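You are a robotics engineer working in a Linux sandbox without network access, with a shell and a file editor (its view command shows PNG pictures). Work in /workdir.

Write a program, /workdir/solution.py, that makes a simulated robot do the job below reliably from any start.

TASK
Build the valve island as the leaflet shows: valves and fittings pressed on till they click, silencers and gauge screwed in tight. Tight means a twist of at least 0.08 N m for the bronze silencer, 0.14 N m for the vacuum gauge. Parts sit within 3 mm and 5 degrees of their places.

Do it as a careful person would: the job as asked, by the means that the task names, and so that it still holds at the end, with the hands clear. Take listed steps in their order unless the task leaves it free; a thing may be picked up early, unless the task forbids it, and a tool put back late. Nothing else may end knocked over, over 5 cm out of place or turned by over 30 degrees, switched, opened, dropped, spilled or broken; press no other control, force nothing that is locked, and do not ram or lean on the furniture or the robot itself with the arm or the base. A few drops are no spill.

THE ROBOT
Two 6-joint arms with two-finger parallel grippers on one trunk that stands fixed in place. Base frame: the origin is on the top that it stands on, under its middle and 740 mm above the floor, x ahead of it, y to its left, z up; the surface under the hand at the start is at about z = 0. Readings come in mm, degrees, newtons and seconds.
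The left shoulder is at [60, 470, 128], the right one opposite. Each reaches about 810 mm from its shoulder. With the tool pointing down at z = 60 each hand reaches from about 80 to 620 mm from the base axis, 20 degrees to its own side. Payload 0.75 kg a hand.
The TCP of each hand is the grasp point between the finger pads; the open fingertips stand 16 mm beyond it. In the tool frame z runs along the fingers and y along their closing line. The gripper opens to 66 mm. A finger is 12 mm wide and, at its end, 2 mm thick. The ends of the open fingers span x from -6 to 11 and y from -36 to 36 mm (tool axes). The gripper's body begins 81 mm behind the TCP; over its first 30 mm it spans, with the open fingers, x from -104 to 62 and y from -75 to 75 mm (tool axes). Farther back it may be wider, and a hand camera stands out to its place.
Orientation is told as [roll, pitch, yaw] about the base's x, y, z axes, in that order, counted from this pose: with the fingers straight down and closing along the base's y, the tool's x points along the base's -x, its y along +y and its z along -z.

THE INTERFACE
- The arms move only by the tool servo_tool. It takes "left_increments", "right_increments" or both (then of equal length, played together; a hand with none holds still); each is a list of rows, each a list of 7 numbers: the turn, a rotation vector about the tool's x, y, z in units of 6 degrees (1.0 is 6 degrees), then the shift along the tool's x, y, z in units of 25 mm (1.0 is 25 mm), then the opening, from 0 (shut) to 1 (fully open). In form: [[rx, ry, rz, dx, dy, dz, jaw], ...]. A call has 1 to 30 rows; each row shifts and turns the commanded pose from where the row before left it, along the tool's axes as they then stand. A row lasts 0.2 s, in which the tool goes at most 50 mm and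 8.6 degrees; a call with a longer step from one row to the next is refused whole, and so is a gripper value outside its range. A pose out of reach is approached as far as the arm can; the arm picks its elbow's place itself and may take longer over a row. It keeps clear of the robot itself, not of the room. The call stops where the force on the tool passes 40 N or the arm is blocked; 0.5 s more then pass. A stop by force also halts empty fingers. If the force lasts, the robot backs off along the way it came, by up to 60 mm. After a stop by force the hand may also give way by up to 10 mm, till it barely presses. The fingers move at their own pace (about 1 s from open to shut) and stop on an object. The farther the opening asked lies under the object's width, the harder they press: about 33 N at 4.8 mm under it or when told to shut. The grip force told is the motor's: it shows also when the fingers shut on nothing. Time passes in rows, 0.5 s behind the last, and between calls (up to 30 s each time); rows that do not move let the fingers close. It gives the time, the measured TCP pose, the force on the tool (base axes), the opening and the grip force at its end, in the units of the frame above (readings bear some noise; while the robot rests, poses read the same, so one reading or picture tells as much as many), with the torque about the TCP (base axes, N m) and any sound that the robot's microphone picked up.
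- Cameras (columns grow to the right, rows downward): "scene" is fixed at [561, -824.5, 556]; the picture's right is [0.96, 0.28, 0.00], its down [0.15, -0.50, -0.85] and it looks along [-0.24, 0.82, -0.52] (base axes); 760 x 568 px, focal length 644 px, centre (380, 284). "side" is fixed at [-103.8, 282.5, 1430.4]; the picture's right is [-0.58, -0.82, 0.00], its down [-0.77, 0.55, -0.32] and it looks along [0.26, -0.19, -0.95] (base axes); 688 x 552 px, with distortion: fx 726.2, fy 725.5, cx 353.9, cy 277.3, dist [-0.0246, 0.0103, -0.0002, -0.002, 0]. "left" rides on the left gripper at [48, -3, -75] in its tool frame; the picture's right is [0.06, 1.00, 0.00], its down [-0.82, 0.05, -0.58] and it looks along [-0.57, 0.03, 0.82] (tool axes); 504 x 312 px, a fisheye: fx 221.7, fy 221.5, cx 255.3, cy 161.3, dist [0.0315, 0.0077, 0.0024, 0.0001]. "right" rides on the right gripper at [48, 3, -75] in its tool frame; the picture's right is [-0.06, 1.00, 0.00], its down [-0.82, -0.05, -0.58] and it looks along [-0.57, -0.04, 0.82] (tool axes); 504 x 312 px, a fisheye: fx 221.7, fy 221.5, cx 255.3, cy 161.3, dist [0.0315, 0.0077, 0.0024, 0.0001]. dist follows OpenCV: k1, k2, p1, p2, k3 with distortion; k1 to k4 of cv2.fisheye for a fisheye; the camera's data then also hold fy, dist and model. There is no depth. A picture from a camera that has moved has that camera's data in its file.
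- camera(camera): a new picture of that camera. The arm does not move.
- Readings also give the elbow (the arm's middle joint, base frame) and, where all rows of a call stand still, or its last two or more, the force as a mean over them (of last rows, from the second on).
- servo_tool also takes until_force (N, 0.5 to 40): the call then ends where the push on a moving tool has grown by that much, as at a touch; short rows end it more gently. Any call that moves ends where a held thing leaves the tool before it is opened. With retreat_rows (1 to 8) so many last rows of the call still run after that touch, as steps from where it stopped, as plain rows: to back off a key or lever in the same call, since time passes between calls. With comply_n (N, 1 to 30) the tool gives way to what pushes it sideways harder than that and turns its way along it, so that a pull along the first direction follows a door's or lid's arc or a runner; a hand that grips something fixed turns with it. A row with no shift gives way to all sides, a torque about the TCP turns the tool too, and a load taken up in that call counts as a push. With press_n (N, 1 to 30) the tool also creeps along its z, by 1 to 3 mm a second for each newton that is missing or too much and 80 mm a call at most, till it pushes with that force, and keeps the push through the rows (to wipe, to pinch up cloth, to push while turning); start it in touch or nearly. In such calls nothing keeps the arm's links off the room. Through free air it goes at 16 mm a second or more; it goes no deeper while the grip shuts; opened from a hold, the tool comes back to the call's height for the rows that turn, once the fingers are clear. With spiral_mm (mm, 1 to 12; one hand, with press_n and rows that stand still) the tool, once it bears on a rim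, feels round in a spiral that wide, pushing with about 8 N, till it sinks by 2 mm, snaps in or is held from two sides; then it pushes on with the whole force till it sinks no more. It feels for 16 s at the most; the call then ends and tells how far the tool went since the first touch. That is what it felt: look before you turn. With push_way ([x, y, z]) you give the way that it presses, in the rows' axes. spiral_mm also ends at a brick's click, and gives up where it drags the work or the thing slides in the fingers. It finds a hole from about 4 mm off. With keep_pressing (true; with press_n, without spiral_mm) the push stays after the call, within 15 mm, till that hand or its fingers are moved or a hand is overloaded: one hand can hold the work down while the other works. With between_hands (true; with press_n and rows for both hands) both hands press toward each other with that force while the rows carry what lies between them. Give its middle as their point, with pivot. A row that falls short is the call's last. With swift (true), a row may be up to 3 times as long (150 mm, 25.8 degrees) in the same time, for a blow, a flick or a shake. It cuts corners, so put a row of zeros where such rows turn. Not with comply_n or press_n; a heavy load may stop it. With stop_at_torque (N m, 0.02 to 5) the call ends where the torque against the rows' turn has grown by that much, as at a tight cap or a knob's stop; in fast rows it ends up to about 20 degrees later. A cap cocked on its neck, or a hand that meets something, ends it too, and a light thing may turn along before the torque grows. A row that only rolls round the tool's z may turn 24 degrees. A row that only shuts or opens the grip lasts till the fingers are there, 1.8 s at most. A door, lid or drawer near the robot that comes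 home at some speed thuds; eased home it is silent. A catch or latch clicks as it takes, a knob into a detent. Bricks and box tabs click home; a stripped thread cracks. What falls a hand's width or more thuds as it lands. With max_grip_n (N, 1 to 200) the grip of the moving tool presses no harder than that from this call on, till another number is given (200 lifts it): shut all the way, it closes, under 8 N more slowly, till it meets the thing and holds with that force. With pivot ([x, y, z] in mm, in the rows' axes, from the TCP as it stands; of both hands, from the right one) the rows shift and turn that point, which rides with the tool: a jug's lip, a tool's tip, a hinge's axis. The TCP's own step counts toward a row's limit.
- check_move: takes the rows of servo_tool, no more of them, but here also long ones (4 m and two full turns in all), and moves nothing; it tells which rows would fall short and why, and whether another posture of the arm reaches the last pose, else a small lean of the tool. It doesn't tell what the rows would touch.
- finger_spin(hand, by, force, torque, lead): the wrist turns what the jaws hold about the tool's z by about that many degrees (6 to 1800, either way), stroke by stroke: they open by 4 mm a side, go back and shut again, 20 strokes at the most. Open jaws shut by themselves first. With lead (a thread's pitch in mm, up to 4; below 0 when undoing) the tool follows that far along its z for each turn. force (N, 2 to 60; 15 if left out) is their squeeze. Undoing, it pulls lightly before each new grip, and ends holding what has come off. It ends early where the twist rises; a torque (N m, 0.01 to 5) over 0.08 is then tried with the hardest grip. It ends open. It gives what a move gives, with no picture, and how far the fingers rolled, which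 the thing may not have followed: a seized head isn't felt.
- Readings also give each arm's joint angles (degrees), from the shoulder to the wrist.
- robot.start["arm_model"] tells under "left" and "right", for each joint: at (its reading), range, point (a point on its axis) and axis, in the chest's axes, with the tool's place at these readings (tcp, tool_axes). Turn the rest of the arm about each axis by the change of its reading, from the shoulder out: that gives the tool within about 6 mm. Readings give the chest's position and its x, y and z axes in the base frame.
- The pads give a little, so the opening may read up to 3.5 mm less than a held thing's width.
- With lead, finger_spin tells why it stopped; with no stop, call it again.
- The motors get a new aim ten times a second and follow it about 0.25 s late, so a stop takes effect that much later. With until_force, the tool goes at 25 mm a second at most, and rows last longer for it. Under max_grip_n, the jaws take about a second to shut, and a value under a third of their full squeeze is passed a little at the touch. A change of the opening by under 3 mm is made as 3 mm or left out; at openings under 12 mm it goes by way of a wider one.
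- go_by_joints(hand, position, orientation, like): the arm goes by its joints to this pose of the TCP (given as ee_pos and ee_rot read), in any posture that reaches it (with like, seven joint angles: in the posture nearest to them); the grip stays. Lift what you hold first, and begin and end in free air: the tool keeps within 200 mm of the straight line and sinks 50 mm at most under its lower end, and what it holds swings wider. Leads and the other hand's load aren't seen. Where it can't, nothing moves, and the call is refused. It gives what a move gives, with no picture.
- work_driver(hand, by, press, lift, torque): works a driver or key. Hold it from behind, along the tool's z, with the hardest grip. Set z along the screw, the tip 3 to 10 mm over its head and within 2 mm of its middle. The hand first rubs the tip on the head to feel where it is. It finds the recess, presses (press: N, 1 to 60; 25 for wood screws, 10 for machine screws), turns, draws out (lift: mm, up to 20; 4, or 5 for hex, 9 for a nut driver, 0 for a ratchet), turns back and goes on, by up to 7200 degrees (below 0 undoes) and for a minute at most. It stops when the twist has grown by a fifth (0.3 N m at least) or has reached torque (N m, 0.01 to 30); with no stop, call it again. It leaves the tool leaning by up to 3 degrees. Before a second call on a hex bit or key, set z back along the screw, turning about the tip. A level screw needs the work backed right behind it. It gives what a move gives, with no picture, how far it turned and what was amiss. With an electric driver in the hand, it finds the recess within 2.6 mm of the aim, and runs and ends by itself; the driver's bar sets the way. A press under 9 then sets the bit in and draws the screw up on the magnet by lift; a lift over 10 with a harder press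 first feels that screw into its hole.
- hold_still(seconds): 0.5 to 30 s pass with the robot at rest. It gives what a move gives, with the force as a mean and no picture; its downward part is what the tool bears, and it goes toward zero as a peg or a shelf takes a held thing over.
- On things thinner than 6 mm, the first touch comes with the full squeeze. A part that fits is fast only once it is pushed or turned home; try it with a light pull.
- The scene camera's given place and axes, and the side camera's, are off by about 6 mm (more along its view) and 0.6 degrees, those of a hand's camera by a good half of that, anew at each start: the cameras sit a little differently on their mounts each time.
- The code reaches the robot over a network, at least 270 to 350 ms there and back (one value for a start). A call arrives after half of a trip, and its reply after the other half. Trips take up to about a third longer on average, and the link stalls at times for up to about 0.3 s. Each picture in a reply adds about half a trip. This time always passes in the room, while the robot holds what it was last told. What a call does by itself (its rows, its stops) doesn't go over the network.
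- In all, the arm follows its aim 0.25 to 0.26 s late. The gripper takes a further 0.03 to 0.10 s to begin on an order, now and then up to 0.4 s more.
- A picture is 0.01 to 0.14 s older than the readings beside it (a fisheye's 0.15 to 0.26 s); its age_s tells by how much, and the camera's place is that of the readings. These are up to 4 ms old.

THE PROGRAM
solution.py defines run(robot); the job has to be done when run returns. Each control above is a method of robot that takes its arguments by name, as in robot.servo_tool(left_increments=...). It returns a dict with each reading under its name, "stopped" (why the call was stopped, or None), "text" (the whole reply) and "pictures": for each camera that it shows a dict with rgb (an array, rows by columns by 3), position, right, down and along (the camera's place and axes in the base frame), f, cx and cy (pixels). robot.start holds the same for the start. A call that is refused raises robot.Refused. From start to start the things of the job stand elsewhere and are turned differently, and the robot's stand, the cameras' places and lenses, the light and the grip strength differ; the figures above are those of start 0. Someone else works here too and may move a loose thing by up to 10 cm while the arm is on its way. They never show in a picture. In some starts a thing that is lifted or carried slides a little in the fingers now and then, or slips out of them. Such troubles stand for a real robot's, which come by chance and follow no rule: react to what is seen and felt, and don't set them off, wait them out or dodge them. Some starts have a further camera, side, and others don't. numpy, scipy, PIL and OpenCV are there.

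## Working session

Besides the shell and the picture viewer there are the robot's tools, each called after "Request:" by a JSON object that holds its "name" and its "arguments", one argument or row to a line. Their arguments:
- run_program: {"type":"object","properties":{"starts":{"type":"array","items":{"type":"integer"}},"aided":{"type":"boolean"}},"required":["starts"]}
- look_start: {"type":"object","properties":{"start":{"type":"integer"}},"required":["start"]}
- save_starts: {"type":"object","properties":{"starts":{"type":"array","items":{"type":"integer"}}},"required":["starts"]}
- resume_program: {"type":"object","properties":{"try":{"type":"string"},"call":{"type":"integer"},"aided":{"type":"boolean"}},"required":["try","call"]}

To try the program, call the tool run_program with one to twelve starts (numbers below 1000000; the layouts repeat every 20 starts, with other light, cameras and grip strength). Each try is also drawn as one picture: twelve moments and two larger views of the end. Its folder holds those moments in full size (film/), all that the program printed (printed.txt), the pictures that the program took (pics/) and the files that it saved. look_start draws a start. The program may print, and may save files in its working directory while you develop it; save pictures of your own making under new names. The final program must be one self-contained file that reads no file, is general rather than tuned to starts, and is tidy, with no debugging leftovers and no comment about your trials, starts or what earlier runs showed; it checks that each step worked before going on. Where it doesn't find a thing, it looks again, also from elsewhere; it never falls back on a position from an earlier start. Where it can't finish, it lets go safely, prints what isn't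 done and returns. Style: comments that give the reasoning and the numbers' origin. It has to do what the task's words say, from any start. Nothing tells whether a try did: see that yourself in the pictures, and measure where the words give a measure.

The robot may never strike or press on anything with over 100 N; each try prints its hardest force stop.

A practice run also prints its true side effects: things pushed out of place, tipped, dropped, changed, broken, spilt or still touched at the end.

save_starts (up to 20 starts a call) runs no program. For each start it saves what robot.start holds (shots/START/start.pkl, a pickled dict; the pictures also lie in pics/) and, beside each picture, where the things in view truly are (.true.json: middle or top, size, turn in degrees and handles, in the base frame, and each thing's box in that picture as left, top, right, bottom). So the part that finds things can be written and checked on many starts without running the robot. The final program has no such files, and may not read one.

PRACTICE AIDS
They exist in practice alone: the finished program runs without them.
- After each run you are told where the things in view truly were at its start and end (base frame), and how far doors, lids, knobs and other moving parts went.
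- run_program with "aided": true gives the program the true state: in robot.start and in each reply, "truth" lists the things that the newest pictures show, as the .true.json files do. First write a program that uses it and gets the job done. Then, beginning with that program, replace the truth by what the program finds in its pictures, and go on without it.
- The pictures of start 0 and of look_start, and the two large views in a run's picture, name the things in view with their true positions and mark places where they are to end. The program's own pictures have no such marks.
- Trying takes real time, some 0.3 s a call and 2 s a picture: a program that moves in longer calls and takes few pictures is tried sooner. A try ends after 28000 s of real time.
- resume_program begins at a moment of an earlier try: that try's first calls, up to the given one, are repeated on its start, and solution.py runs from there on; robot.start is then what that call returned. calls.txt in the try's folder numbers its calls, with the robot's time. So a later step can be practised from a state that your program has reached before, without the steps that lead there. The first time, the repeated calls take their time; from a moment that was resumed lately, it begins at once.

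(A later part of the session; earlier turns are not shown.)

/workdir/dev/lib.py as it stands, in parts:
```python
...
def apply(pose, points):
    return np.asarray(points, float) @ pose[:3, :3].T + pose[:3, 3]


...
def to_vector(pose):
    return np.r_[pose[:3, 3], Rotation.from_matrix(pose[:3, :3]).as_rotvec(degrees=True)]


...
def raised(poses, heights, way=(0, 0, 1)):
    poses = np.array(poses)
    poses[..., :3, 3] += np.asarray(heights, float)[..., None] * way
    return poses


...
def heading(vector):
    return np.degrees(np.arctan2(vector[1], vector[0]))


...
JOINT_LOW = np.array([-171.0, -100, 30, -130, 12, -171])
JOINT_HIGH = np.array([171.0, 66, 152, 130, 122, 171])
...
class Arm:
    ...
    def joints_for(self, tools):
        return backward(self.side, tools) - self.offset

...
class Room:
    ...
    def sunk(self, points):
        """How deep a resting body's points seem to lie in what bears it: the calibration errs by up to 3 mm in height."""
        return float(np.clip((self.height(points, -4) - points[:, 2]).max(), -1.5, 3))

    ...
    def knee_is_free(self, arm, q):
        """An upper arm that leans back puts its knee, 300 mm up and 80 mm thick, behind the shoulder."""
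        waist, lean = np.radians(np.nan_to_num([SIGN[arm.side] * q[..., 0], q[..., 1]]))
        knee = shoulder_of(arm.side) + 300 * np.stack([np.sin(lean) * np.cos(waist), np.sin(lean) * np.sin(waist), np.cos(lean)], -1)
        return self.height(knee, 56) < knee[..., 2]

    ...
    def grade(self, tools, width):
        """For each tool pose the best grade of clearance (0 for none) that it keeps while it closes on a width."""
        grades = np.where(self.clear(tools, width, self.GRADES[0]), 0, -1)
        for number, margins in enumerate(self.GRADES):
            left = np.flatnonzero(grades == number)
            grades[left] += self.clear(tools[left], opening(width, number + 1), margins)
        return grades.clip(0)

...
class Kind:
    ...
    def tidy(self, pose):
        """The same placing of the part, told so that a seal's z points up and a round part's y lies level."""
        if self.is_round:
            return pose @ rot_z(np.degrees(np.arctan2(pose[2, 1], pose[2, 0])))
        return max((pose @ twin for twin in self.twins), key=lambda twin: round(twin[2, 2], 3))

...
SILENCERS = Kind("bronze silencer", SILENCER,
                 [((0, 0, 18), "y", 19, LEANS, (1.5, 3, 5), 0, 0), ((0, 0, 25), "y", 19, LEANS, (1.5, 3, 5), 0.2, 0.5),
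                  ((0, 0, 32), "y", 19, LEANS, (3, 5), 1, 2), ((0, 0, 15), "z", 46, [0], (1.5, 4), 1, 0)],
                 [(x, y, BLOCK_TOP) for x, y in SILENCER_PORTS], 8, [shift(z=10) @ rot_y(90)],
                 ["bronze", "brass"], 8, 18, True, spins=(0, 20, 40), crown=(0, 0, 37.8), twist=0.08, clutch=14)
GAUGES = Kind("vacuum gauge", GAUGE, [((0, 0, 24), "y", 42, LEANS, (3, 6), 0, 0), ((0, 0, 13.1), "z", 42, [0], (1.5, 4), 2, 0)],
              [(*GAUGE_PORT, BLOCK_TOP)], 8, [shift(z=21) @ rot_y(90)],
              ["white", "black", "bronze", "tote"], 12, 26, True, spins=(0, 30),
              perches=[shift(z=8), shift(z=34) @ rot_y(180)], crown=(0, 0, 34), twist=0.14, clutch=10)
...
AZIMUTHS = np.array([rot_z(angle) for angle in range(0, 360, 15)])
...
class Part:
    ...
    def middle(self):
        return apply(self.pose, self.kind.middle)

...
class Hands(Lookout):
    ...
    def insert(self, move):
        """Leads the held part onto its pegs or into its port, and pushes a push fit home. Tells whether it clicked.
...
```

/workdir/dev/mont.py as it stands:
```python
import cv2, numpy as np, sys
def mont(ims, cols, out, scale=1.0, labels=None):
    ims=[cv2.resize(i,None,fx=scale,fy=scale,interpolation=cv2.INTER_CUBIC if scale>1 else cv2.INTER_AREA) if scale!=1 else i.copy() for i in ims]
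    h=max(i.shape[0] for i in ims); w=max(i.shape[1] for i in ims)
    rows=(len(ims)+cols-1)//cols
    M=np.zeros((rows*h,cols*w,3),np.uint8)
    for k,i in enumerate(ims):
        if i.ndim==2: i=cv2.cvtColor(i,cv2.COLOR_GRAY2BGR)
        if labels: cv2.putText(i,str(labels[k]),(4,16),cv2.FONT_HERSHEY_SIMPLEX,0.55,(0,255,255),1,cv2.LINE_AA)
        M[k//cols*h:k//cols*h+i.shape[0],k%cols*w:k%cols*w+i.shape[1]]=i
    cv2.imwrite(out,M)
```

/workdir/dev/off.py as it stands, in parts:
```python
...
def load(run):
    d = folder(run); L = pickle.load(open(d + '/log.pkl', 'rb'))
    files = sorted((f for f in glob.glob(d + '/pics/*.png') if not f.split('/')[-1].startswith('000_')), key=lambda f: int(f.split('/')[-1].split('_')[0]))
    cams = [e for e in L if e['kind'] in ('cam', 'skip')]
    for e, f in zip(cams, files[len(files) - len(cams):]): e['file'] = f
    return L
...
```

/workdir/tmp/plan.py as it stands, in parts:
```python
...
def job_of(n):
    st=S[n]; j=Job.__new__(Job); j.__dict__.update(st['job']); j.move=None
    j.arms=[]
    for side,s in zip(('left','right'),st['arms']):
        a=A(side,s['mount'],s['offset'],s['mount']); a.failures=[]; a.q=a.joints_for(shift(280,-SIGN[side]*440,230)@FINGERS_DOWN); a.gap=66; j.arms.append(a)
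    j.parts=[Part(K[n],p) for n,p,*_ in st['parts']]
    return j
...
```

```bash
cd /workdir; tail -n 5 tmp/p0.txt | cut -c1-300; echo; cat tmp/p1.txt | cut -c1-300; ps aux | grep plan.py | head -3; cat dev/dbg.py
```

```text
25 73s v0R 14(39/50) v1R* 18(14/20) v1R 12(40/50) v2R* 16(11/0) v2R 11(40/50) v3R* 19(26/20) v3R 11(40/50) f0L 10(40/50) f1L* 21(24/20) f1L 10(40/50) f2L* 24(15/0) f2L 10(40/50) f3L* 25(18/10) f3L 10(40/50) s0R 13(42/50) s1R* 38(28/30) s1R 12(40/50) g0R 5(2/0)
      route (14, 18, 4, 20) 40 40 0
      route (14, 18, 4, 20) 20 20 1
26 69s v0R 11(51/40) v1R 11(52/40) v2R* 16(2/0) v2R 11(40/50) v3R* 19(15/20) v3R 11(40/50) f0L 12(41/50) f1L* 17(2/30) f1L 10(40/50) f2L* 18(15/0) f2R 10(40/50) f3L* 20(15/0) f3L 10(40/50) s0R* 16(10/10) s0L 10(40/50) s1R* 25(30/0) s1L 10(40/50) g0R 5(1/0)
27 54s v0L 11(49/40) v1R 9(39/50) v2R 11(44/40) v3R* 18(21/20) v3R 10(40/50) f0L 10(38/50) f1L 11(37/50) f2L 11(21/50) f3L* 23(26/20) f3L 12(40/50) s0R* 16(1/0) s0L 11(40/50) s1R 15(32/60) g0R 5(1/0)

      route (14, 18, 4, 20) 20 20 0
      route (14, 18, 4, 20) 20 20 1
30 59s v0R 13(51/40) v1R* 17(1/0) v1R 12(40/50) v2R* 17(10/0) v2R 10(40/50) v3R* 19(15/20) v3R 10(40/50) f0L 11(39/50) f1L 13(29/60) f2L 17(41/50) f3L* 18(20/20) f3L 11(40/50) s0R* 18(15/0) s0L 11(40/50) s1R 16(41/50) g0R 5(2/0)
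31 48s v0R 12(39/50) v1R 12(51/40) v2R* 16(2/0) v2R 11(40/50) v3R* 16(9/0) v3R 11(40/50) f0L 10(40/50) f1L 12(42/50) f2L 15(36/50) f3L 24(41/50) s0R 14(42/50) s1R 13(43/50) g0R 5(2/0)
      route (14, 18, 20, 20) 40 20 1
      route (14, 18, 20, 20) 0 20 1
32 55s v0R 17(52/40) v1R 14(32/50) v2R 17(23/60) v3R* 18(10/10) v3R 11(40/50) f0L 9(37/50) f1L 10(43/40) f2L 14(37/60) f3L* 16(1/0) f3L 10(40/50) s0R 12(42/50) 
   NONE bronze silencer [array([ 227.96, -485.87,    8.24])]
 g0R 5(17/20)
      route (14, 18, 4, 20) 20 0 1
      route (14, 18, 4, 20) 20 20 1
      route (14, 18, 20, 20) 0 0 1
33 85s v0R 12(40/50) v1R* 16(0/0) v1R 11(50/40) v2R* 18(19/20) v2R 10(40/50) v3R* 18(10/10) v3R 10(40/50) f0L 10(43/50) f1L 11(40/50) f2L* 15(0/0) f2L 10(40/50) f3L* 17(24/10) f3L 10(40/50) s0R 12(24/50) s1R 13(45/50) g0R 6(10/10)
      route (14, 18, 4, 20) 20 70 0
      route (14, 18, 4, 20) 160 40 0
      route (14, 18, 4, 20) 40 110 0
      route (14, 18, 4, 20) 70 20 0
      route (14, 18, 4, 20) 20 40 0
      route (14, 18, 4, 20) 40 40 0
34 88s v0R 9(32/50) v1R 11(38/50) v2R 11(38/50) v3R 12(41/50) f0L 10(38/50) f1L 14(39/50) f2L 10(40/50) f3L 17(41/50) s0R* 19(2/15) s0L 12(40/50) s1R* 26(30/15) s1L 12(40/50) g0R 5(1/0)
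36 58s v0R 11(40/50) v1R 11(40/50) v2R 11(40/50) v3R 11(41/50) f0L 9(36/50) f1R 12(40/50) f2L* 15(1/0) f2L 10(40/50) f3L* 15(1/0) f3L 10(40/50) s0R* 16(9/10) s0L 10(40/50) s1R* 18(30/0) s1L 10(40/50) g0R 5(1/0)
      route (14, 18, 20, 20) 20 20 1
      route (14, 18, 4, 20) 70 70 0
      route (14, 18, 4, 20) 70 70 0
      route (14, 18, 4, 20) 20 40 0
      route (14, 18, 4, 20) 70 160 0
37 64s v0R 12(40/50) v1R* 19(12/10) v1R 14(50/40) v2R 16(39/50) v3R* 19(13/0) v3R 13(40/50) f0L* 15(0/0) f0L 10(40/50) f1L* 17(24/10) f1R 10(40/50) f2L* 19(15/0) f2R 10(40/50) f3L* 26(15/15) f3L 12(40/50) s0L 15(30/60) s1R 12(15/50) g0R 5(10/10)
38 45s v0R 11(50/40) v1R 13(40/50) v2R 11(41/50) v3R 14(40/50) f0L 10(37/50) f1L 11(42/50) f2L* 15(2/0) f2L 10(40/50) f3L* 22(13/10) f3L 10(40/50) s0R 11(41/50) s1R 10(42/50) g0R 5(1/0)
      route (14, 18, 4, 20) 0 0 1
      route (14, 18, 4, 20) 160 110 0
      route (14, 18, 4, 20) 70 20 0
39 69s v0R 9(26/50) v1R 14(46/50) v2R* 16(1/0) v2R 13(40/50) v3R* 18(11/10) v3R 13(40/50) f0L 10(43/50) f1L 11(30/40) f2L 13(41/50) f3L 14(30/60) s0R* 17(1/0) s0L 12(40/50) s1R 7(30/40) g0R 5(2/0)
agent     6821  0.0  0.0   4320  2648 ?        S    10:41   0:00 grep plan.py


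# ---- development only
import pickle, time, base64, zlib
np.set_printoptions(suppress=True, linewidth=170, precision=2)
LOG = []; ARMS = []; CALLS = [0]; RESUME = None; CAP = [3000]; STATES = None; ONLY = None
def note(kind, **k): LOG.append(dict(kind=kind, call=CALLS[0], **k))
def save(): pickle.dump(LOG, open('log.pkl', 'wb'))
def where():
    import sys
    f = sys._getframe(2); names = []
    while f and len(names) < 4: names.append(f.f_code.co_name); f = f.f_back
    return names
def look(self):
    o = self.robot.camera(camera=self.side); pic = o['pictures'][self.side]; CALLS[0] += 1
    m = getattr(JOB[0], 'move', None) if JOB else None
    note('cam', h=self.side, pic={k: v for k, v in pic.items() if k != 'rgb'}, q=self.q.copy(), gap=self.gap, offset=self.offset.copy(), mount=self.mount.copy(), told=self.told_mount,
         truth=o.get('truth'), tag=where(), clock=self.reply['clock'], grey=getattr(self, 'grey', None), held=m and (m.part.kind.name, m.held.copy(), m.goal.copy()),
         parts=[(p.kind.name, p.pose.copy(), p.seat) for p in JOB[0].parts], block=JOB[0].block, furniture=dict(JOB[0].furniture))
    return View(pic, self)
Arm.look = look
_call = Arm.call
def call(self, control, **arguments):
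    if self.reply['clock'] > CAP[0]: raise SystemError('time cap')
    r = _call(self, control, **arguments); CALLS[0] += 1
    if r.get('heard'): print('      heard', r['heard'], 'in', where()[1:4], r['clock'])
    note('call', h=self.side, control=control, args=arguments, reply={k: v for k, v in r.items() if k not in ('pictures', 'truth')}, command=self.command.copy(), q=self.q.copy(), offset=self.offset.copy(), tag=where())
    return r
Arm.call = call
ARM_KEYS = ('offset', 'mount', 'finger_mount', 'told_mount', 'grey', 'command', 'way', 'jaw', 'failures')
def note_state(self):
    import copy
    if self.move is None:
        note('state', state=copy.deepcopy(dict(job={k: getattr(self, k) for k in ('furniture', 'block', 'leaflet', 'walls', 'unseen')}, arms=[{k: getattr(a, k) for k in ARM_KEYS} for a in self.arms],
             parts=[(p.kind.name, p.pose, p.seat, p.fast, p.checked) for p in self.parts])))
        print('  [call %d pic %d]' % (CALLS[0], sum(e['kind'] == 'cam' for e in LOG)))
Job.note_state = note_state
def restore(job, state):
    job.__dict__.update(state['job']); K = {k.name: k for k in KINDS}
    for a, s in zip(job.arms, state['arms']): a.__dict__.update(s)
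    for name, pose, seat, fast, checked in state['parts']:
        p = Part(K[name], pose); p.seat, p.fast, p.checked = seat, fast, checked; job.parts.append(p)
JOB = []
_init = Job.__init__
def init(self, robot):
    JOB[:] = [self]
    pics = robot.start.setdefault('pictures', {})
    for h in ('left', 'right'):
        if h not in pics: pics[h] = robot.camera(camera=h)['pictures'][h]; note('skip'); CALLS[0] += 1
    _init(self, robot); ARMS[:] = self.arms
    note('start', start={k: v for k, v in robot.start.items() if k != 'pictures'}, pics={h: {k: v for k, v in p.items() if k != 'rgb'} for h, p in pics.items()})
Job.__init__ = init
_build = Job.build
def build(self):
    if STATES:
        key = np.r_[self.robot.start['left_ee_pos'], self.robot.start['right_ee_pos']]
        states = pickle.loads(zlib.decompress(base64.b64decode(STATES)))
        n = min(states, key=lambda n: np.abs(states[n]['key'] - key).max()); print('cached', n, np.abs(states[n]['key'] - key).max())
        restore(self, states[n]); self.focus = self.block[:3, 3]
        for a in self.arms: a.resync()
        if ONLY: self.is_done = lambda kind, number, old=self.is_done: (KINDS.index(kind), number) not in ONLY or old(kind, number)
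        return self.assemble()
    if RESUME is None: return _build(self)
    restore(self, pickle.loads(zlib.decompress(base64.b64decode(RESUME)))); self.focus = self.block[:3, 3]; self.assemble()
Job.build = build
run2 = run
def run(robot):
    try: run2(robot)
    except Exception:
        import traceback; print(traceback.format_exc()[-900:])
    finally: save(); print('cpu', time.process_time(), 'clock', max(a.reply['clock'] for a in ARMS)); print(' ' * 3000)
```

```bash
cd /workdir; cat src/i_look.py
```

```text
# ---------------------------------------------------------------- looking round

class Part:
    def __init__(self, kind, pose):
        self.kind, self.pose = kind, pose
        self.views = []         # close pictures of it as it lies now
        self.seat = None        # the number of the seat that it is on
        self.fast = False       # whether it has clicked or is screwed tight
        self.checked = False    # whether it has been seen in its place since

    @property
    def middle(self):
        return apply(self.pose, self.kind.middle)

    def overlaps(self, kind, pose):
        """Whether another part at pose would take up some of this one's space, more than by merely touching it."""
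        return self.kind.shape.inside(apply(inverse(self.pose) @ pose, kind.skin), 1.5).any(0).mean() > 0.3


def bodies_of(solids, pose):
    return [apply(pose, solid.corners) for solid in solids if not solid.flat]


def grid(xs, ys, step, z=0.0):
    return np.stack(np.meshgrid(np.arange(xs[0], xs[1] + 1, step), np.arange(ys[0], ys[1] + 1, step), z, indexing="ij"),
                    -1).reshape(-1, 3)


def level(pose):
    """The nearest pose that stands flat on the bench."""
    return shift(*pose[:2, 3]) @ rot_z(heading(pose[:3, 0]))


def distance(points, point):
    """As seen from above."""
    return np.linalg.norm((np.asarray(points) - point)[..., :2], axis=-1)


# The post between the arms, and their feet.
ROBOT = [slabs((0, -200, 100, -70, 70), (900, -200, 100, -70, 70))] + [
    rod(radius, 0, top, "black", 60, y, 12).corners for y in (-470, 470) for radius, top in ((112, 25), (82, 170))]


def walls(ahead, left):
    """The bench stands in a corner. No wall can be nearer than the left arm's foot."""
    left = max(left, 580)
    return [slabs((0, ahead, 840, -1000, 1000), (900, ahead, 840, -1000, 1000)),
            slabs((0, -200, 840, left, 1000), (900, -200, 840, left, 1000))]


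class Lookout:
    """Keeps track of what stands where, and takes the cameras round to find out."""

    def __init__(self, robot):
        self.robot = robot
        self.arms = [Arm(robot, "left"), Arm(robot, "right")]
        self.parts, self.furniture, self.sightings = [], {}, {}
        self.block, self.leaflet, self.walls = None, [], []
        self.unseen = 130.0     # how high things may stand where they have not been seen: a height, or a map of heights

    def room(self, without=None, parts=None):
        bodies = ROBOT + self.walls + self.leaflet + ([] if self.block is None else bodies_of(BLOCK.solids, self.block))
        for name, pose in self.furniture.items():
            bodies += bodies_of(FURNITURE[name][0].solids + FURNITURE[name][1], pose)
        for part in self.parts if parts is None else parts:
            bodies += [] if part is without else bodies_of(part.kind.shape.solids, part.pose)
        return Room(self.unseen, bodies)

    def blockers(self, point, without=None):
        """The shapes, with their poses, that may hide something near a point."""
        return ([(part.kind.shape, part.pose) for part in self.parts if part is not without and distance(part.middle, point) < 130]
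                + [(FURNITURE[name][0], pose) for name, pose in self.furniture.items() if distance(pose[:3, 3], point) < 260])

    def park(self, arm, room):
        """Takes an arm ahead of its own shoulder, where it is out of the other one's way."""
        q = arm.joints_for(shift(280, -SIGN[arm.side] * 440, 230) @ FINGERS_DOWN)
        if np.abs(arm.q - q).max() > 10:
            room.travel(arm, q, FULL_GAP)

    def take_turn(self, arm, room):
        self.park(self.arms[arm is self.arms[0]], room)

    def look_at(self, targets, count, distances=(105, 140), arm=None, taken=(), gaps=(FULL_GAP,)):
        """New pictures, so that with those taken each of the targets is seen from count sides."""
        room, targets = self.room(), np.reshape(targets, (-1, 3))
        # Of two arms that are about as near, the one that is at work already looks.
        for arm in [arm] if arm else sorted(self.arms, key=lambda arm: distance(targets.mean(0), shoulder_of(arm.side))
                                            + 0.3 * distance(targets.mean(0), arm.tool[:3, 3])):
            views = []
            for number, q in enumerate(room.viewpoints(arm, targets, count, distances, taken)):
                self.take_turn(arm, room)
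                room.travel(arm, q, gaps[number % len(gaps)])
                views.append(arm.look())
            if views:
                break
        return views

    # ---- the first look round

    def survey(self):
        """Calibrates the arms and finds all that is on the bench."""
        views = self.find_block()
        self.leaflet = [self.find_leaflet(views)]
        self.unseen = 130.0
        views += self.look_over_bench(views)
        for arm in self.arms:
            arm.grey = tray_grey([view for view in views if view.arm is arm])
        for name in FURNITURE:
            self.find_furniture(name, views, shift(360, self.block[1, 3] + FURNITURE[name][2]) @ rot_z(-90), (60, 60, 14))
        self.walls, self.unseen = self.find_walls(views), 0.0
        self.spot_parts(views, self.bench(4))
        self.sightings = {}

    def bench(self, step):
        """Places all over the bench, as far as the arms reach."""
        return grid((140, 700), self.block[1, 3] + np.array([-540, 540]), step)

    def look_over_bench(self, taken=()):
        views, places = [], self.bench(40) + [10, 0, 15]
        places = places[(places[:, 0] < 680) & (Room(0, ROBOT + self.leaflet).height(places) < 1)]
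        for arm in self.arms[::-1]:
            views += self.look_at(places[SIGN[arm.side] * (self.block[1, 3] - places[:, 1]) > 0], 3, (190, 250), arm, taken)
        return views

    def sight_block(self, views, spans):
        """Looks for the block in each picture that has not shown it yet, and calibrates the arms on all sightings."""
        guess = shift(390, 0) @ rot_z(-90) if self.block is None else self.block
        for view in views:
            view.update()
            # A camera that is not calibrated yet sees the bench as sloping, by up to 6 degrees.
            for slope in () if view in self.sightings else (np.eye(4), rot_x(4), rot_x(-4), rot_y(4), rot_y(-4)):
                pose, share, covariance = sweep([view], BLOCK, guess @ slope, spans, (15, 15, 15, 6, 6, 6))
                if share > 0.64:
                    self.sightings[view] = inverse(view.camera) @ pose, covariance
                    self.block = pose if self.block is None else self.block
                    break
        while self.sightings:
            self.block, misses = calibrate(self.arms, self.sightings, self.block)
            print("  calibrated", to_vector(self.block)[[0, 1, 5]], len(misses), misses.mean().round(2), misses.max().round(2))  #DBG
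            if misses.max() < 3:
                break
            del self.sightings[list(self.sightings)[misses.argmax()]]

    def find_block(self):
        """Finds the block and calibrates both arms on it, first from far and then from near. Returns the pictures."""
        anywhere = (150, 250, 30)
        self.sight_block([View(self.robot.start["pictures"][arm.side], arm) for arm in self.arms], anywhere)
        for arm in self.arms:
            arm.resync()
        for arm in self.arms:
            if self.block is None:
                self.sight_block(self.look_at(grid((330, 430), (-150, 150), 100), 2, (300, 350), arm), anywhere)
        if self.block is None:
            raise Trouble("the manifold block is not to be seen")
        # Beside the block lie only parts, 62 mm high at the most. Behind it, the leaflet leans somewhere. Till they are
        # seen, the walls are taken to be some 50 mm nearer than the bench's size lets expect.
        x, y = self.block[:2, 3]
        self.unseen = np.where((np.abs(Room.places() - [x, y, 0]) < [150, 330, 1]).all(-1), 65, self.unseen)
        self.leaflet = [slabs((0, x + 85, 840, y - 260, y + 260), (270, x + 240, 840, y - 260, y + 260))]
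        self.walls = walls(690, y + 610)
        ends = apply(self.block, [[-130, 0, BLOCK_TOP], [0, 0, BLOCK_TOP], [130, 0, BLOCK_TOP]])
        for arm in self.arms:
            views = []
            for targets, count, distances in ((ends, 2, (240, 300)), (ends[1], 9, (140, 220)), (ends, 8, (160, 260))):
                if sum(view.arm is arm for view in self.sightings) < 9:
                    # Where the fingers show at two openings tells where the camera sits.
                    views += self.look_at(targets, count, distances, arm, gaps=(FULL_GAP, 40))
                    arm.finger_mount = find_mount(views)
                    self.sight_block(views, (40, 40, 8) if count == 2 else (20, 20, 4))
            if sum(view.arm is arm for view in self.sightings) < 6:
                raise Trouble("the %s arm can't be calibrated" % arm.side)
        for view in self.sightings:
            view.update()
        return list(self.sightings)

    def find_leaflet(self, views):
        """The leaflet and its stand as one body. If it is not made out, the body takes in all where it may be."""
        guess = shift(*self.block[:3, 3] + [150, 0, 0]) @ LEAFLET_LEAN
        for attempt in range(2):
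            best = sorted(views, key=lambda view: -len(view.outline(LEAFLET, guess)[0]))[:8]
            pose, share, _ = sweep(best, LEAFLET, guess, (70, 80, 12), (8, 8, 8, 2, 2, 4))
            print("  leaflet", round(share, 2), pose[:3, 3])  #DBG
            if share > 0.65:
                board = apply(pose, slabs((2, -214, 214, -4, 305)))
                return np.vstack([board, board * [1, 1, 0], board[board[:, 2] > 100] * [1, 1, 0] + [60, 0, 0]])
            views = views + self.look_at(apply(guess, [[-200, 30, 30], [200, 30, 30]]), 2, (250, 330))
        return self.leaflet[0]

    def find_furniture(self, name, views, guess, spans):
        """Finds a tray or the tote within spans of a guess. If the pictures don't show it, more are taken."""
        shape = FURNITURE[name][0]
        for attempt in range(3):
            pose, share, _ = sweep(best_views(views, shape, guess), shape, guess, spans, (8, 8, 1, 0.3, 0.3, 3))
            print("  furniture", name, round(share, 2), to_vector(pose)[[0, 1, 2, 5]])  #DBG
            if share > 0.48 - 0.05 * attempt:
                self.furniture[name] = level(pose)
                return
            views, spans = views + self.look_at(apply(guess, grid((-80, 80), (-100, 100), 80)), 3, (220, 300)), (120, 120, 30)
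        raise Trouble("the %s is not to be seen" % name)

    def find_walls(self, views):
        """The walls, 20 mm inside of where the bench's wood is seen to reach."""
        y, extents = self.block[1, 3], []
        for axis, places in enumerate((grid((690, 900), (y - 500, y + 500), 10), grid((530, 690), (y + 610, y + 900), 10))):
            wood = np.sort(places[colour_votes(["wood"], 3, places, views, self.leaflet) > 0.5, axis])
            extents.append(max([places[0, axis], *wood[:-4] - 20]))
        return walls(*extents)

    # ---- the parts

    def missing(self, kind):
        return len(kind.seats) - sum(part.kind is kind for part in self.parts)

    def spot_parts(self, views, cells, on_block=False):
        """Seeks the missing parts over some cells of the bench, in pictures already taken."""
        bare = self.room(parts=[])
        # The block, the tote, the hoses and the like have the parts' colours, too.
        known = ROBOT[1:] + self.leaflet + ([] if on_block else bodies_of(BLOCK.solids[:2], self.block))
        known += [body for name in ("tote", "hose tray") for body in bodies_of(FURNITURE[name][0].solids + FURNITURE[name][1],
                                                                               self.furniture[name])]
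        for kind in filter(self.missing, KINDS):
            free = cells[self.room().height(cells) < (50 if on_block else 24)]
            points = np.vstack([free + np.outer(bare.floor(free) + height, UP) for height in (6, 12, 22)])
            votes = colour_votes(kind.telltale, kind.blur, points, views,
                                 known + [body for part in self.parts for body in bodies_of(part.kind.shape.solids, part.pose)])
            fits = []
            for _ in range(self.missing(kind) + 6):
                if sum(merit > 0.72 for merit, _ in fits) >= self.missing(kind) or votes.max(initial=0) < 0.1:
                    break
                seed = points[votes.argmax()]
                votes[distance(points, seed) < 2.2 * kind.blur + 4] = 0
                near = bare.showing(views, seed, 4)
                if len(near) > 1:
                    pose, merit = search(kind, seed, near, bare.floor(seed))
                    if not any(other.overlaps(kind, pose) and best > merit - 0.1 for best, other in fits):
                        fits.append((merit, Part(kind, pose)))
            for merit, found in sorted(fits, key=lambda fit: -fit[0]):
                if self.missing(kind) and merit > 0.55 and not any(part.overlaps(kind, found.pose) for part in self.parts):
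                    print("  spotted", kind.name, found.middle, round(merit, 2))  #DBG
                    self.parts.append(found)

    def measure(self, part, views, guess=None):
        """A part's pose in pictures, if it is about where it was or where it is guessed, and the merit of that fit."""
        kind, blockers, guess = part.kind, self.blockers(part.middle, part), part.pose if guess is None else guess
        about, spread = shift(*kind.middle), np.array([4, 4, 4, 10, 10, 10.0])
        fits = [refine(kind, guess, views, (3, 3, 3, 6, 6, 12), about, blockers)]
        if fits[0][1] < 0.7:
            fits.append(locate(kind, jostle(np.tile(guess, (1000, 1, 1)), spread, about), views, spread, about, blockers))
        if fits[-1][1] < 0.7:
            heart = (guess @ kind.heart)[:3, 3]
            fits.append(search(kind, heart, views, self.room(parts=[]).floor(heart), blockers))
        pose, merit = fits[0]
        for other, other_merit in fits[1:]:
            if other_merit > merit + 0.05 and not any(each.overlaps(kind, other) for each in self.parts if each is not part):
                pose, merit = other, other_merit
        return pose, merit

    def examine(self, part):
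        """Measures a loose part in close pictures, and with it what is near."""
        views = self.look_at(part.middle, 3)
        pose, merit = self.measure(part, views)
        print("    examine", part.kind.name, round(merit, 2), apply(pose, part.kind.middle), round(part.kind.apart(pose, part.pose), 1))  #DBG
        if merit < 0.55:
            raise Trouble("a %s is not where it was" % part.kind.name)
        part.pose, part.views = pose, views
        # The calibration errs by a millimetre or two from place to place, but alike for things that lie together.
        for name, pose in self.furniture.items():
            about = shift(*apply(inverse(pose), part.middle)[:2])
            if (np.abs(about[:2, 3]) < FURNITURE[name][0].solids[0].outline.max(0) + 45).all():
                pose, share, _ = fit_edges(views, FURNITURE[name][0], pose, (2, 2, 1.5, 0.3, 0.3, 0.5), about=about,
                                           blockers=[(each.kind.shape, each.pose) for each in self.parts
                                                     if distance(each.middle, part.middle) < 130])
                print("      near", name, round(share, 2), to_vector(inverse(self.furniture[name] @ about) @ pose @ about)[:3])  #DBG
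                if share > 0.5:
                    self.furniture[name] = level(pose)
        for other in self.parts:
            if other is not part and other.seat is None and distance(other.middle, part.middle) < 80:
                near = self.room(parts=[part]).showing(views, other.middle, 3)
                if len(near) > 1:
                    pose, merit = self.measure(other, near)
                    print("      near", other.kind.name, round(merit, 2), round(other.kind.apart(pose, other.pose), 1))  #DBG
                    if merit > 0.65:
                        other.pose = pose

    def local_block(self, views, point, hidden_by=()):
        """The block's pose as pictures show it round a point on it. A push may have slid it by some millimetres."""
        about = inverse(self.block) @ shift(*point)
        blockers = [*hidden_by, *((part.kind.shape, part.pose) for part in self.parts if part.seat is not None)]
        block, share, _ = fit_edges(views, BLOCK, self.block, (1.2, 1.2, 0.5, 0.2, 0.2, 0.3), about=about, blockers=blockers)
        if share < 0.6:
            other, other_share, _ = sweep(views, BLOCK, self.block, (10, 10, 2), (4, 4, 0.5, 0.2, 0.2, 2), blockers)
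            print("      block wide", round(share, 2), round(other_share, 2), to_vector(inverse(self.block @ about) @ other @ about))  #DBG
            if other_share > max(share + 0.12, 0.5):
                block, share = other, other_share
                self.move_block(block)
        print("    block", round(share, 2), to_vector(inverse(self.block @ about) @ block @ about))  #DBG
        if share < 0.4:
            raise Trouble("the manifold block is not where it was")
        return block

    def move_block(self, pose):
        """Notes a new place of the block; what is on it has gone along."""
        if distance(apply(pose, BLOCK.points), apply(self.block, BLOCK.points)).max() > 2.5:
            for part in self.parts:
                if part.seat is not None:
                    part.pose = level(pose) @ inverse(self.block) @ part.pose
            self.block = level(pose)

    def review(self, centre, radius):
        """Looks anew at all that lies within radius of a place, since something there is not as it was."""
        self.unseen = np.where(distance(Room.places(), centre) < radius + 60, 100, 0)
        try:
            if radius > 400:
                views = self.look_over_bench()
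            else:
                places = self.bench(50)
                places = places[(distance(places, centre) < radius) & (Room(0, ROBOT + self.leaflet).height(places) < 1)]
                views = self.look_at(np.vstack([places, centre * [1, 1, 0]]) + [0, 0, 15], 3, (180, 240))
            for name, pose in self.furniture.items():
                shape = FURNITURE[name][0]
                if (distance(pose[:3, 3], centre) < radius + 60
                        and fit_edges(best_views(views, shape, pose), shape, pose, (2, 2, 1, 0.3, 0.3, 1))[1] < 0.45):
                    self.find_furniture(name, views, pose, (110, 110, 30))
            if distance(self.block[:3, 3], centre) < radius + 100:
                self.follow_block(views)
        finally:
            self.unseen = 0.0
        bare = self.room(parts=[])
        for part in [part for part in self.parts if part.seat is None and distance(part.middle, centre) < radius]:
            near = bare.showing(views, part.middle, 4)
            part.views = []
            if len(near) > 1:
                part.pose, merit = self.measure(part, near)
                if merit < 0.55:
                    print("    gone", part.kind.name, part.middle, round(merit, 2))  #DBG
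                    self.parts.remove(part)
        cells = self.bench(4)
        for on_block in (False, True):
            self.spot_parts(views, cells[distance(cells, centre) < radius + 40], on_block)

    def follow_block(self, views):
        """Finds the block again, in case it has been moved."""
        def fit(spans, riders=()):
            return sweep(best_views(views, BLOCK, self.block), BLOCK, self.block, spans, (8, 8, 1, 0.3, 0.3, 3), riders)[:2]

        pose, share = fit((5, 5, 2), [(part.kind.shape, part.pose) for part in self.parts if part.seat is not None])
        if share < 0.45:
            pose, share = max((pose, share), fit((110, 110, 30)), key=lambda found: found[1])
        print("    follow block", round(share, 2), to_vector(inverse(self.block) @ pose))  #DBG
        if share > 0.35:
            self.move_block(pose)
```

```bash
cd /workdir; tail -n 3 tmp/p0.txt | cut -c1-300; ps aux | grep plan.py | head -3; cat dev/off.py; python -c "
import pickle
s=pickle.load(open('shots/0/start.pkl','rb'))
for j in s['arm_model']['right']['joints'] if 'joints' in s['arm_model']['right'] else s['arm_model']['right']: print(j)
"
```

```text
      route (14, 18, 4, 20) 40 40 0
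      route (14, 18, 4, 20) 40 40 0
28 69s v0R 9(38/50) v1R 17(40/50) v2R* 16(12/10) v2R 12(40/50) v3R* 18(9/10) v3R 13(40/50) f0L 10(41/50) f1L 11(41/50) f2L 14(30/60) f3L* 18(2/0) f3R 11(40/50) s0R* 16(3/0) s0L 11(40/50) s1R* 15(2/0) s1R 10(40/50) g0R 7(9/10)
agent     6868  0.0  0.0   4320  2680 ?        S    10:42   0:00 grep plan.py
# offline helpers: rebuild Views from logs
import sys; sys.path.insert(0,'/workdir/dev')
import pickle, numpy as np, cv2, time, glob, json
from lib import *
from mont import mont
np.set_printoptions(suppress=True, linewidth=170, precision=2)
class FakeArm:
    def __init__(s, side, told, offset=None, mount=None):
        s.side, s.told_mount = side, told
        s.offset = np.zeros(6) if offset is None else offset
        s.mount = s.finger_mount = told if mount is None else mount
    @property
    def tool(s): return forward(s.side, s.q + s.offset)
def folder(run): return (glob.glob(f'/workdir/runs/{run}') + glob.glob(f'/workdir/runs/{run}*'))[0]
def load(run):
    d = folder(run); L = pickle.load(open(d + '/log.pkl', 'rb'))
    files = sorted((f for f in glob.glob(d + '/pics/*.png') if not f.split('/')[-1].startswith('000_')), key=lambda f: int(f.split('/')[-1].split('_')[0]))
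    cams = [e for e in L if e['kind'] in ('cam', 'skip')]
    for e, f in zip(cams, files[len(files) - len(cams):]): e['file'] = f
    return L
def view_of(e, arm=None):
    a = arm or FakeArm(e['h'], e['told'], e['offset'], e['mount'])
    a.q, a.gap = e['q'], e['gap']
    pic = e['pic'] if 'rgb' in e['pic'] else dict(e['pic'], rgb=cv2.imread(e['file'])[:, :, ::-1].copy())
    v = View(pic, a); v.entry = e
    return v
def bright(rgb, gamma=0.7):
    return (np.clip(rgb[:, :, ::-1] / 255.0 * 1.1, 0, 1) ** gamma * 255).astype(np.uint8)
def draw(v, items, scale=3, box=None, gamma=0.7, dots=True):
    im = cv2.resize(bright(v.rgb, gamma), None, fx=scale, fy=scale, interpolation=cv2.INTER_CUBIC)
    allp = []
    for k, (shape, pose) in enumerate(items):
        _, px, _ = v.outline(shape, pose)
        allp.append(px)
        if dots:
            for p in px: cv2.circle(im, tuple(np.int32(((p + 0.5) * scale - 0.5) * 16)), 12, [(0, 255, 0), (0, 0, 255), (255, 0, 255)][k % 3], -1, cv2.LINE_AA, 4)
    if box:
        c = v.project(items[0][1][:3, 3]) if not len(allp[0]) else (allp[0].min(0) + allp[0].max(0)) / 2
        im = cv2.getRectSubPix(im, (int(box * scale),) * 2, tuple(float(round(x)) for x in c * scale))
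    return im
def session(run):
    """Views of a start-up run with the final calibration."""
    L = load(run); cal = [e for e in L if e['kind'] == 'cal'][0]; arms = {}; V = []
    n = L.index(cal)
    for i, e in enumerate(L):
        if e['kind'] == 'cam':
            h = e['h']
            if h not in arms: arms[h] = FakeArm(h, e['told'], *cal['arms'][h][:2])
            v = view_of(e, arms[h]); v.stage = 'cal' if i < n else 'survey'; V.append(v)
    for h, a in arms.items(): a.grey = tray_grey([v for v in V if v.arm is a])
    truth = {}
    for v in V:
        for t in v.entry['truth'] or []:
            if not any(t['name'] == n and np.linalg.norm(np.subtract(t['centre'], c)) < 12 for n, c in truth): truth[t['name'], tuple(t['centre'])] = t
    return V, cal['block'], arms, list(truth.values())
def calls_of(run, late=True):
    """Calls with 'cmd' = the command after the call (run 017 logged the one before)."""
    C = [e for e in load(run) if e['kind'] == 'call']
    for h in ('left', 'right'):
        D = [e for e in C if e['h'] == h]
        for e, n in zip(D, D[1:] + [D[-1]]): e['cmd'] = n['command'] if late else e['command']
    return C
at
range
point
axis
slides
tcp
tool_axes
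```

```bash
cd /workdir; python -c "
import pickle
s=pickle.load(open('shots/0/start.pkl','rb'))
print(s['arm_model']['right']['range'])
"; cat src/c_model.py | sed -n 95,190p; cat > tmp/none.py <<'E'
import sys; sys.path.insert(0,'tmp')
from plan import *
for n in (22,32):
    j=job_of(n)
    sil=[p for p in j.parts if p.kind is SILENCERS]
    p=min(sil,key=lambda p:p.middle[0])
    print(n,[ (s.middle, heading(s.pose[:3,2])) for s in sil], {k:to_vector(v)[[0,1,5]] for k,v in j.furniture.items()})
    j.parts=[q for q in j.parts if q.kind in (SILENCERS,GAUGES)]
    room=j.room(without=p); arm=j.arms[1]; kind=p.kind
    pose=raised(kind.tidy(p.pose),room.sunk(apply(p.pose,kind.skin)))
    tools=(pose@AZIMUTHS[:,None]@kind.grips)
    W=np.broadcast_to(kind.widths,tools.shape[:2]).ravel(); tools=tools.reshape(-1,4,4)
    lean=np.degrees(np.arccos(np.clip(-tools[...,2,2],-1,1))); tilt=np.degrees(np.arcsin(np.clip(np.abs(tools[...,2,1]),0,1)))
    ok=(lean<62)&(tilt<40); g=np.zeros(len(tools),int)
    for w in np.unique(W): s=ok&(W==w); g[s]=room.grade(tools[s],w)
    q=arm.joints_for(tools)
    viol=np.maximum(np.maximum(JOINT_LOW-q,q-JOINT_HIGH),0)
    idx=np.flatnonzero(g>0); idx=idx[np.argsort(viol[idx].sum(1))][:12]
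    for i in idx: print(W[i],g[i],lean[i].round(),tilt[i].round(),q[i].round(),room.knee_is_free(arm,q[i]))
E
python tmp/none.py
```

```text
[[-175.0, 175.0], [-104.0, 70.0], [0.0, 0.0], [2.0, 178.0], [-175.0, 175.0], [-105.0, 126.0], [-175.0, 175.0]]
        return points[chosen], normals[chosen], colours[chosen], np.bincount(nearest, minlength=count)

    def hides(self, points, eye, owner=None):
        """Which points lie behind one of the solids (other than their own) as seen from eye."""
        hidden = np.zeros(len(points), bool)
        for i, solid in enumerate(self.solids):
            if not solid.flat:
                rate = (eye - points) @ solid.normals.T + 1e-9
                cross = (solid.depths - 0.15 - points @ solid.normals.T) / rate
                inside = (np.where(rate < 0, cross, 0).max(1).clip(0) < np.where(rate > 0, cross, 1).min(1).clip(None, 1))
                hidden |= inside if owner is None else inside & (owner != i)
        return hidden

    def seen_from(self, eye):
        """The indices of the edge points that show from eye."""
        a, b = (((eye - self.points) * face).sum(1) > 0 for face in (self.face_a, self.face_b))
        end_on = np.abs((unit(eye - self.points) * self.tangents).sum(1)) > 0.96
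        shown = np.flatnonzero(np.where(self.flat, b, (a != b) | (a & b & self.crease)) & ~end_on)
        return shown[~self.hides(self.points[shown], eye, self.owner[shown])]


# The manifold block, measured in pictures from all sides. Its x runs along it toward the robot's right, its y away
# from the robot, and z = 0 is the bench.
BLOCK_TOP = 35.0
STATIONS = (-66.0, -22.0, 22.0, 66.0)
FITTING_ROW, THICK_ROW, THIN_ROW = -36.0, 2.0, 34.0
SILENCER_PORTS, GAUGE_PORT = ((-122.0, 28.0), (-122.0, -28.0)), (122.0, 0.0)
BLOCK = Shape([box(-159.4, 159.4, -64.7, 64.7, 2.8, 7.3, "plate"), box(-145, 145, -55, 55, 7.3, BLOCK_TOP, "metal")]
              + [rod(4.15, BLOCK_TOP, 48.8, "brass", x, THICK_ROW, 14) for x in STATIONS]
              + [rod(2.8, BLOCK_TOP, 48.8, "brass", x, THIN_ROW, 12) for x in STATIONS]
              + [mark(4.3, BLOCK_TOP, x, FITTING_ROW) for x in STATIONS]
              + [mark(5.1, BLOCK_TOP, x, y) for x, y in (*SILENCER_PORTS, GAUGE_PORT)], 2.0)

# The parts, measured in close views. Each has z up as it is fitted, and its origin in the face that it is seated on.
SEAL = Shape([rounded_plate(12, 28, 4.4, 3.7, "seal")] + [mark(5.15, z, 0, y) for y in (-16, 16) for z in (0, 3.7)])
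VALVE = Shape([box(-10.8, 10.8, -27.9, 27.9, 0, 30, "white"), box(-10.5, 10.5, 2.8, 27.6, 30, 53.5, "black"),
               rod(3.4, 30, 32.3, "blue", 0, -16, 10), mark(5.8, 0, 0, -16), mark(3.8, 0, 0, 16)])
FITTING = Shape([rod(3.75, -9.3, 0, "brass"), rod(7.9, 0, 17, "metal"), rod(7, 17, 20.8, "blue"), mark(3, 20.8)], 1.2)
SILENCER = Shape([rod(4.4, -8, 0, "brass"), rod(11.6, 0, 8, "brass", sides=6), rod(9.6, 8, 37.8, "bronze")])
GAUGE = Shape([rod(4.3, -7.8, 0, "brass"), rod(8.05, 0, 13.8, "brass", sides=6), rod(20.7, 13.8, 34, "black", sides=36),
               mark(18.8, 34, colour="white")])


def tray(radius, bore, places):
    """A kit's tray with its row of sockets, in a frame that is turned like the block's."""
    return Shape([box(-119.5, 119.5, -129.5, 129.5, 0, 8, "tray")]
                 + [solid for x in places for solid in (rod(radius, 8, 21.5, "tray", x, -50), mark(bore, 21.5, x, -50))], 3.0)


# What else stands on the bench, in a row with the block: the shape that shows, what stands on that (the bars under
# the seals, the cloth, the hoses), and about how far to the block's left it is to be sought.
FURNITURE = {
    "tote": (Shape([rounded_plate(105, 149.5, 8, 90, "tote")], 4.0), [box(-85, 85, -130, 130, 0, 115, "tote")], -580),
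    "right tray": (tray(9.3, 5.6, (-75, -10, 70)), [], -315),
    "left tray": (tray(8, 4.6, (-84, -28, 28, 84)), [box(x - 5, x + 5, 35, 85, 8, 16, "tray") for x in (-84, -28, 28, 84)], 315),
    "hose tray": (Shape([box(-108, 108, -154.5, 154.5, 0, 7, "tray")], 4.0), [box(-100, 100, -140, 145, 0, 22, "tray")], 580),
}

# The leaflet's board, with its origin in the middle of its lower edge. It leans back to 60 degrees.
LEAFLET = Shape([box(-211.5, 211.5, 0, 302, 0.01, 0.02, "white")], 6.0)
LEAFLET_LEAN = shift(z=4) @ rot_z(-90) @ rot_x(60)


def slabs(*sections):
    """The corners of a body that is given by rectangles (z, x0, x1, y0, y1)."""
    return np.array([(x, y, z) for z, x0, x1, y0, y1 in sections for x in (x0, x1) for y in (y0, y1)], float)


def skin(corners, spacing):
    """Points about spacing apart all over the convex hull of some corners."""
    points = [corners]
    for a, b, c in corners[ConvexHull(corners).simplices]:
        n = int(2 * max(np.linalg.norm(b - a), np.linalg.norm(c - a), np.linalg.norm(c - b)) / spacing) + 1
        i, j = np.tril_indices(n + 1)
        points.append(a + np.outer(n - i, b - a) / n + np.outer(j, c - a) / n)
    points = np.vstack(points)
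    return np.vstack([corners, points[np.unique(np.round(points / spacing), axis=0, return_index=True)[1]]])


# The gripper in the tool's frame, measured with the hand cameras. A finger's y counts from half the opening; the
# fingers are wedges that meet at their tips.
FINGER = [slabs((15.5, -1.7, 8.6, 0, 2), (-20, -15, 15.5, 3.7, 19), (-37, -21.5, 18.5, 5.4, 26)),
          slabs((-37, -21.5, 19, 5.4, 26), (-43, -23.5, 25.5, 6, 28.5), (-50, -25, 27, 6.7, 28.5), (-58, -25, 23, 7.5, 29)),
          slabs((-57, -25, 19, 7.5, 29), (-80, -25, 19, 7.5, 40))]
FINGER_EDGES = (((7.0, 0.08, 15.2), (-0.2, 0.08, 15.4), 8), ((-2.6, 0.33, 13.0), (-24.1, 6.3, -45.5), 24),
                ((8.5, 2.95, 13.1), (15.15, 17.75, -20.5), 20))       # from, to, number of points
HAND = [slabs((-78, -33, 27, -73, 73), (-105, -33, 27, -73, 73)),                                   # rail
        slabs((-68, 52, 54, -12, 12), (-80, 27, 63, -12, 12), (-93, 27, 50, -12, 12)),              # camera
        slabs((-94, -105, -103, -22, 22), (-116, -115, -35, -22, 22), (-136, -80, -35, -22, 22)),   # bracket
        slabs((-100, -42, 20, -25, 25), (-140, -42, 42, -42, 42), (-228, -36, 36, -36, 36))]        # wrist
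FINGER_SKIN = np.vstack([skin(corners, spacing) for corners, spacing in zip(FINGER, (4, 6, 8))])
HAND_SKIN = np.vstack([skin(corners, spacing) for corners, spacing in zip(HAND, (10, 8, 10, 18))])


def both_fingers(points, gap):
    return [(points + [0, gap / 2, 0]) * [1, side, 1] for side in (-1, 1)]
22 [(array([ 330.24, -454.59,   10.67]), np.float64(178.81760183226825)), (array([ 225.95, -433.74,    9.81]), np.float64(-74.46987170905258))] {'tote': array([ 361.72, -590.02,  -89.86]), 'right tray': array([ 369.39, -324.18,  -90.02]), 'left tray': array([370.6 , 297.47, -89.87]), 'hose tray': array([362.34, 564.41, -89.81])}
19 1 17.0 0.0 [ 34. -16. 153. -23.  50. -59.] True
19 1 17.0 0.0 [ 32. -17. 153. -23.  50. 119.] True
19 1 17.0 0.0 [ 32. -17. 154. -24.  49. -61.] True
19 1 17.0 0.0 [ 30. -17. 154. -24.  49. 117.] True
19 3 7.0 0.0 [ 22. -20. 154. -11.  47. -79.] True
19 4 7.0 0.0 [ 20. -20. 154. -11.  47.  99.] True
19 1 7.0 0.0 [ 18. -20. 154. -12.  46.  97.] True
19 1 7.0 0.0 [ 20. -20. 154. -12.  46. -81.] True
32 [(array([ 484.97, -308.98,   18.22]), np.float64(-132.23043899016434)), (array([ 227.96, -485.87,    8.24]), np.float64(-67.32628179642657))] {'tote': array([ 366.77, -641.07,  -89.55]), 'right tray': array([ 362.05, -369.79,  -85.51]), 'left tray': array([354.93, 252.14, -87.8 ]), 'hose tray': array([365.88, 515.46, -90.21])}
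19 2 8.0 0.0 [ -1. -22. 156.  -9.  44.  77.] True
19 2 8.0 0.0 [  1. -23. 156.  -9.  45.  80.] True
```

```bash
cd /workdir; grep -rl "robot's body" runs/*/printed.txt | head; grep -rh "robot's body" runs/*/printed.txt | cut -c1-400 | head -5; cat > tmp/body.py <<'E'
import sys; sys.path.insert(0,'dev')
from off import *
import glob
for d in sorted(glob.glob('runs/00[4-7]*'))+sorted(glob.glob('runs/013*')):
    try: L=pickle.load(open(d+'/log.pkl','rb'))
    except Exception as e: continue
    for e in L:
        r=e.get('reply') if isinstance(e,dict) else None
        if r and "body" in str(r.get('text','')):
            h=e.get('h'); print(d,h,[l for l in r['text'].split('\n') if 'body' in l][0][:300]); print('   ',r.get(h+'_joint angles'),r.get(h+'_ee_pos'),r.get(h+'_ee_rot'), e.get('command'))
E
python tmp/body.py | head -30
```

```text
runs/007_start12 right right hand out of reach, approached as far as the arm can: row 8 (row 8: the arm would meet the robot's body; short by 6.0 mm and 2.0 degrees)
    [-2.6, -25.0, 0.0, 150.0, 31.0, 71.4, -153.5] [196.0, -378.5, 83.5] [-15.4, -28.4, 140.4] [ 101.12  -37.36  173.52  -56.2    60.09 -161.9 ]
runs/007_start12 right right hand out of reach, approached as far as the arm can: row 8 (row 8: the arm would meet the robot's body; short by 10.0 mm and 6.0 degrees)
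    [9.3, -47.7, 0.0, 152.5, 21.2, 70.9, -123.5] [174.0, -382.1, 110.6] [-14.3, -15.2, 128.5] [110.26 -29.72 174.1  -57.72  63.9  138.2 ]
runs/007_start12 right right hand out of reach, approached as far as the arm can: row 22 (row 22: the arm would meet the robot's body; short by 2.0 mm and 7.0 degrees)
    [55.9, -56.7, 0.0, 162.8, -8.3, 44.9, -136.0] [170.7, -342.9, 86.3] [-15.0, 26.1, -167.3] [  92.21  -29.5   169.1   -70.81   44.83 -166.22]
runs/007_start4 right right hand out of reach, approached as far as the arm can: row 13 (row 13: the arm would meet the robot's body; short by 8.0 mm and 7.0 degrees)
    [18.9, -29.0, 0.0, 155.1, 36.0, 61.0, -143.3] [163.0, -326.2, 71.3] [-17.0, -26.3, 146.4] [  85.55    3.54  137.51  -40.43   71.25 -142.13]
runs/007_start9 left left hand out of reach, approached as far as the arm can: row 19 (row 19: the arm would meet the robot's body; short by 7.0 mm and 6.0 degrees)
    [-12.4, -23.0, 0.0, 165.1, 67.5, 55.2, -144.8] [231.7, 352.2, 62.5] [14.6, -48.4, -89.1] [ -14.51  -15.87  168.07   71.52   53.12 -145.23]
runs/007_start9 left left hand out of reach, approached as far as the arm can: row 7 (row 7: the arm would meet the robot's body; short by 5.0 mm and 2.0 degrees)
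    [-31.3, -12.5, 0.0, 163.5, 73.8, 52.4, -148.5] [274.9, 422.7, 43.3] [6.9, -49.9, -60.0] [ -30.71   -9.89  162.42   73.33   52.24 -147.52]
```

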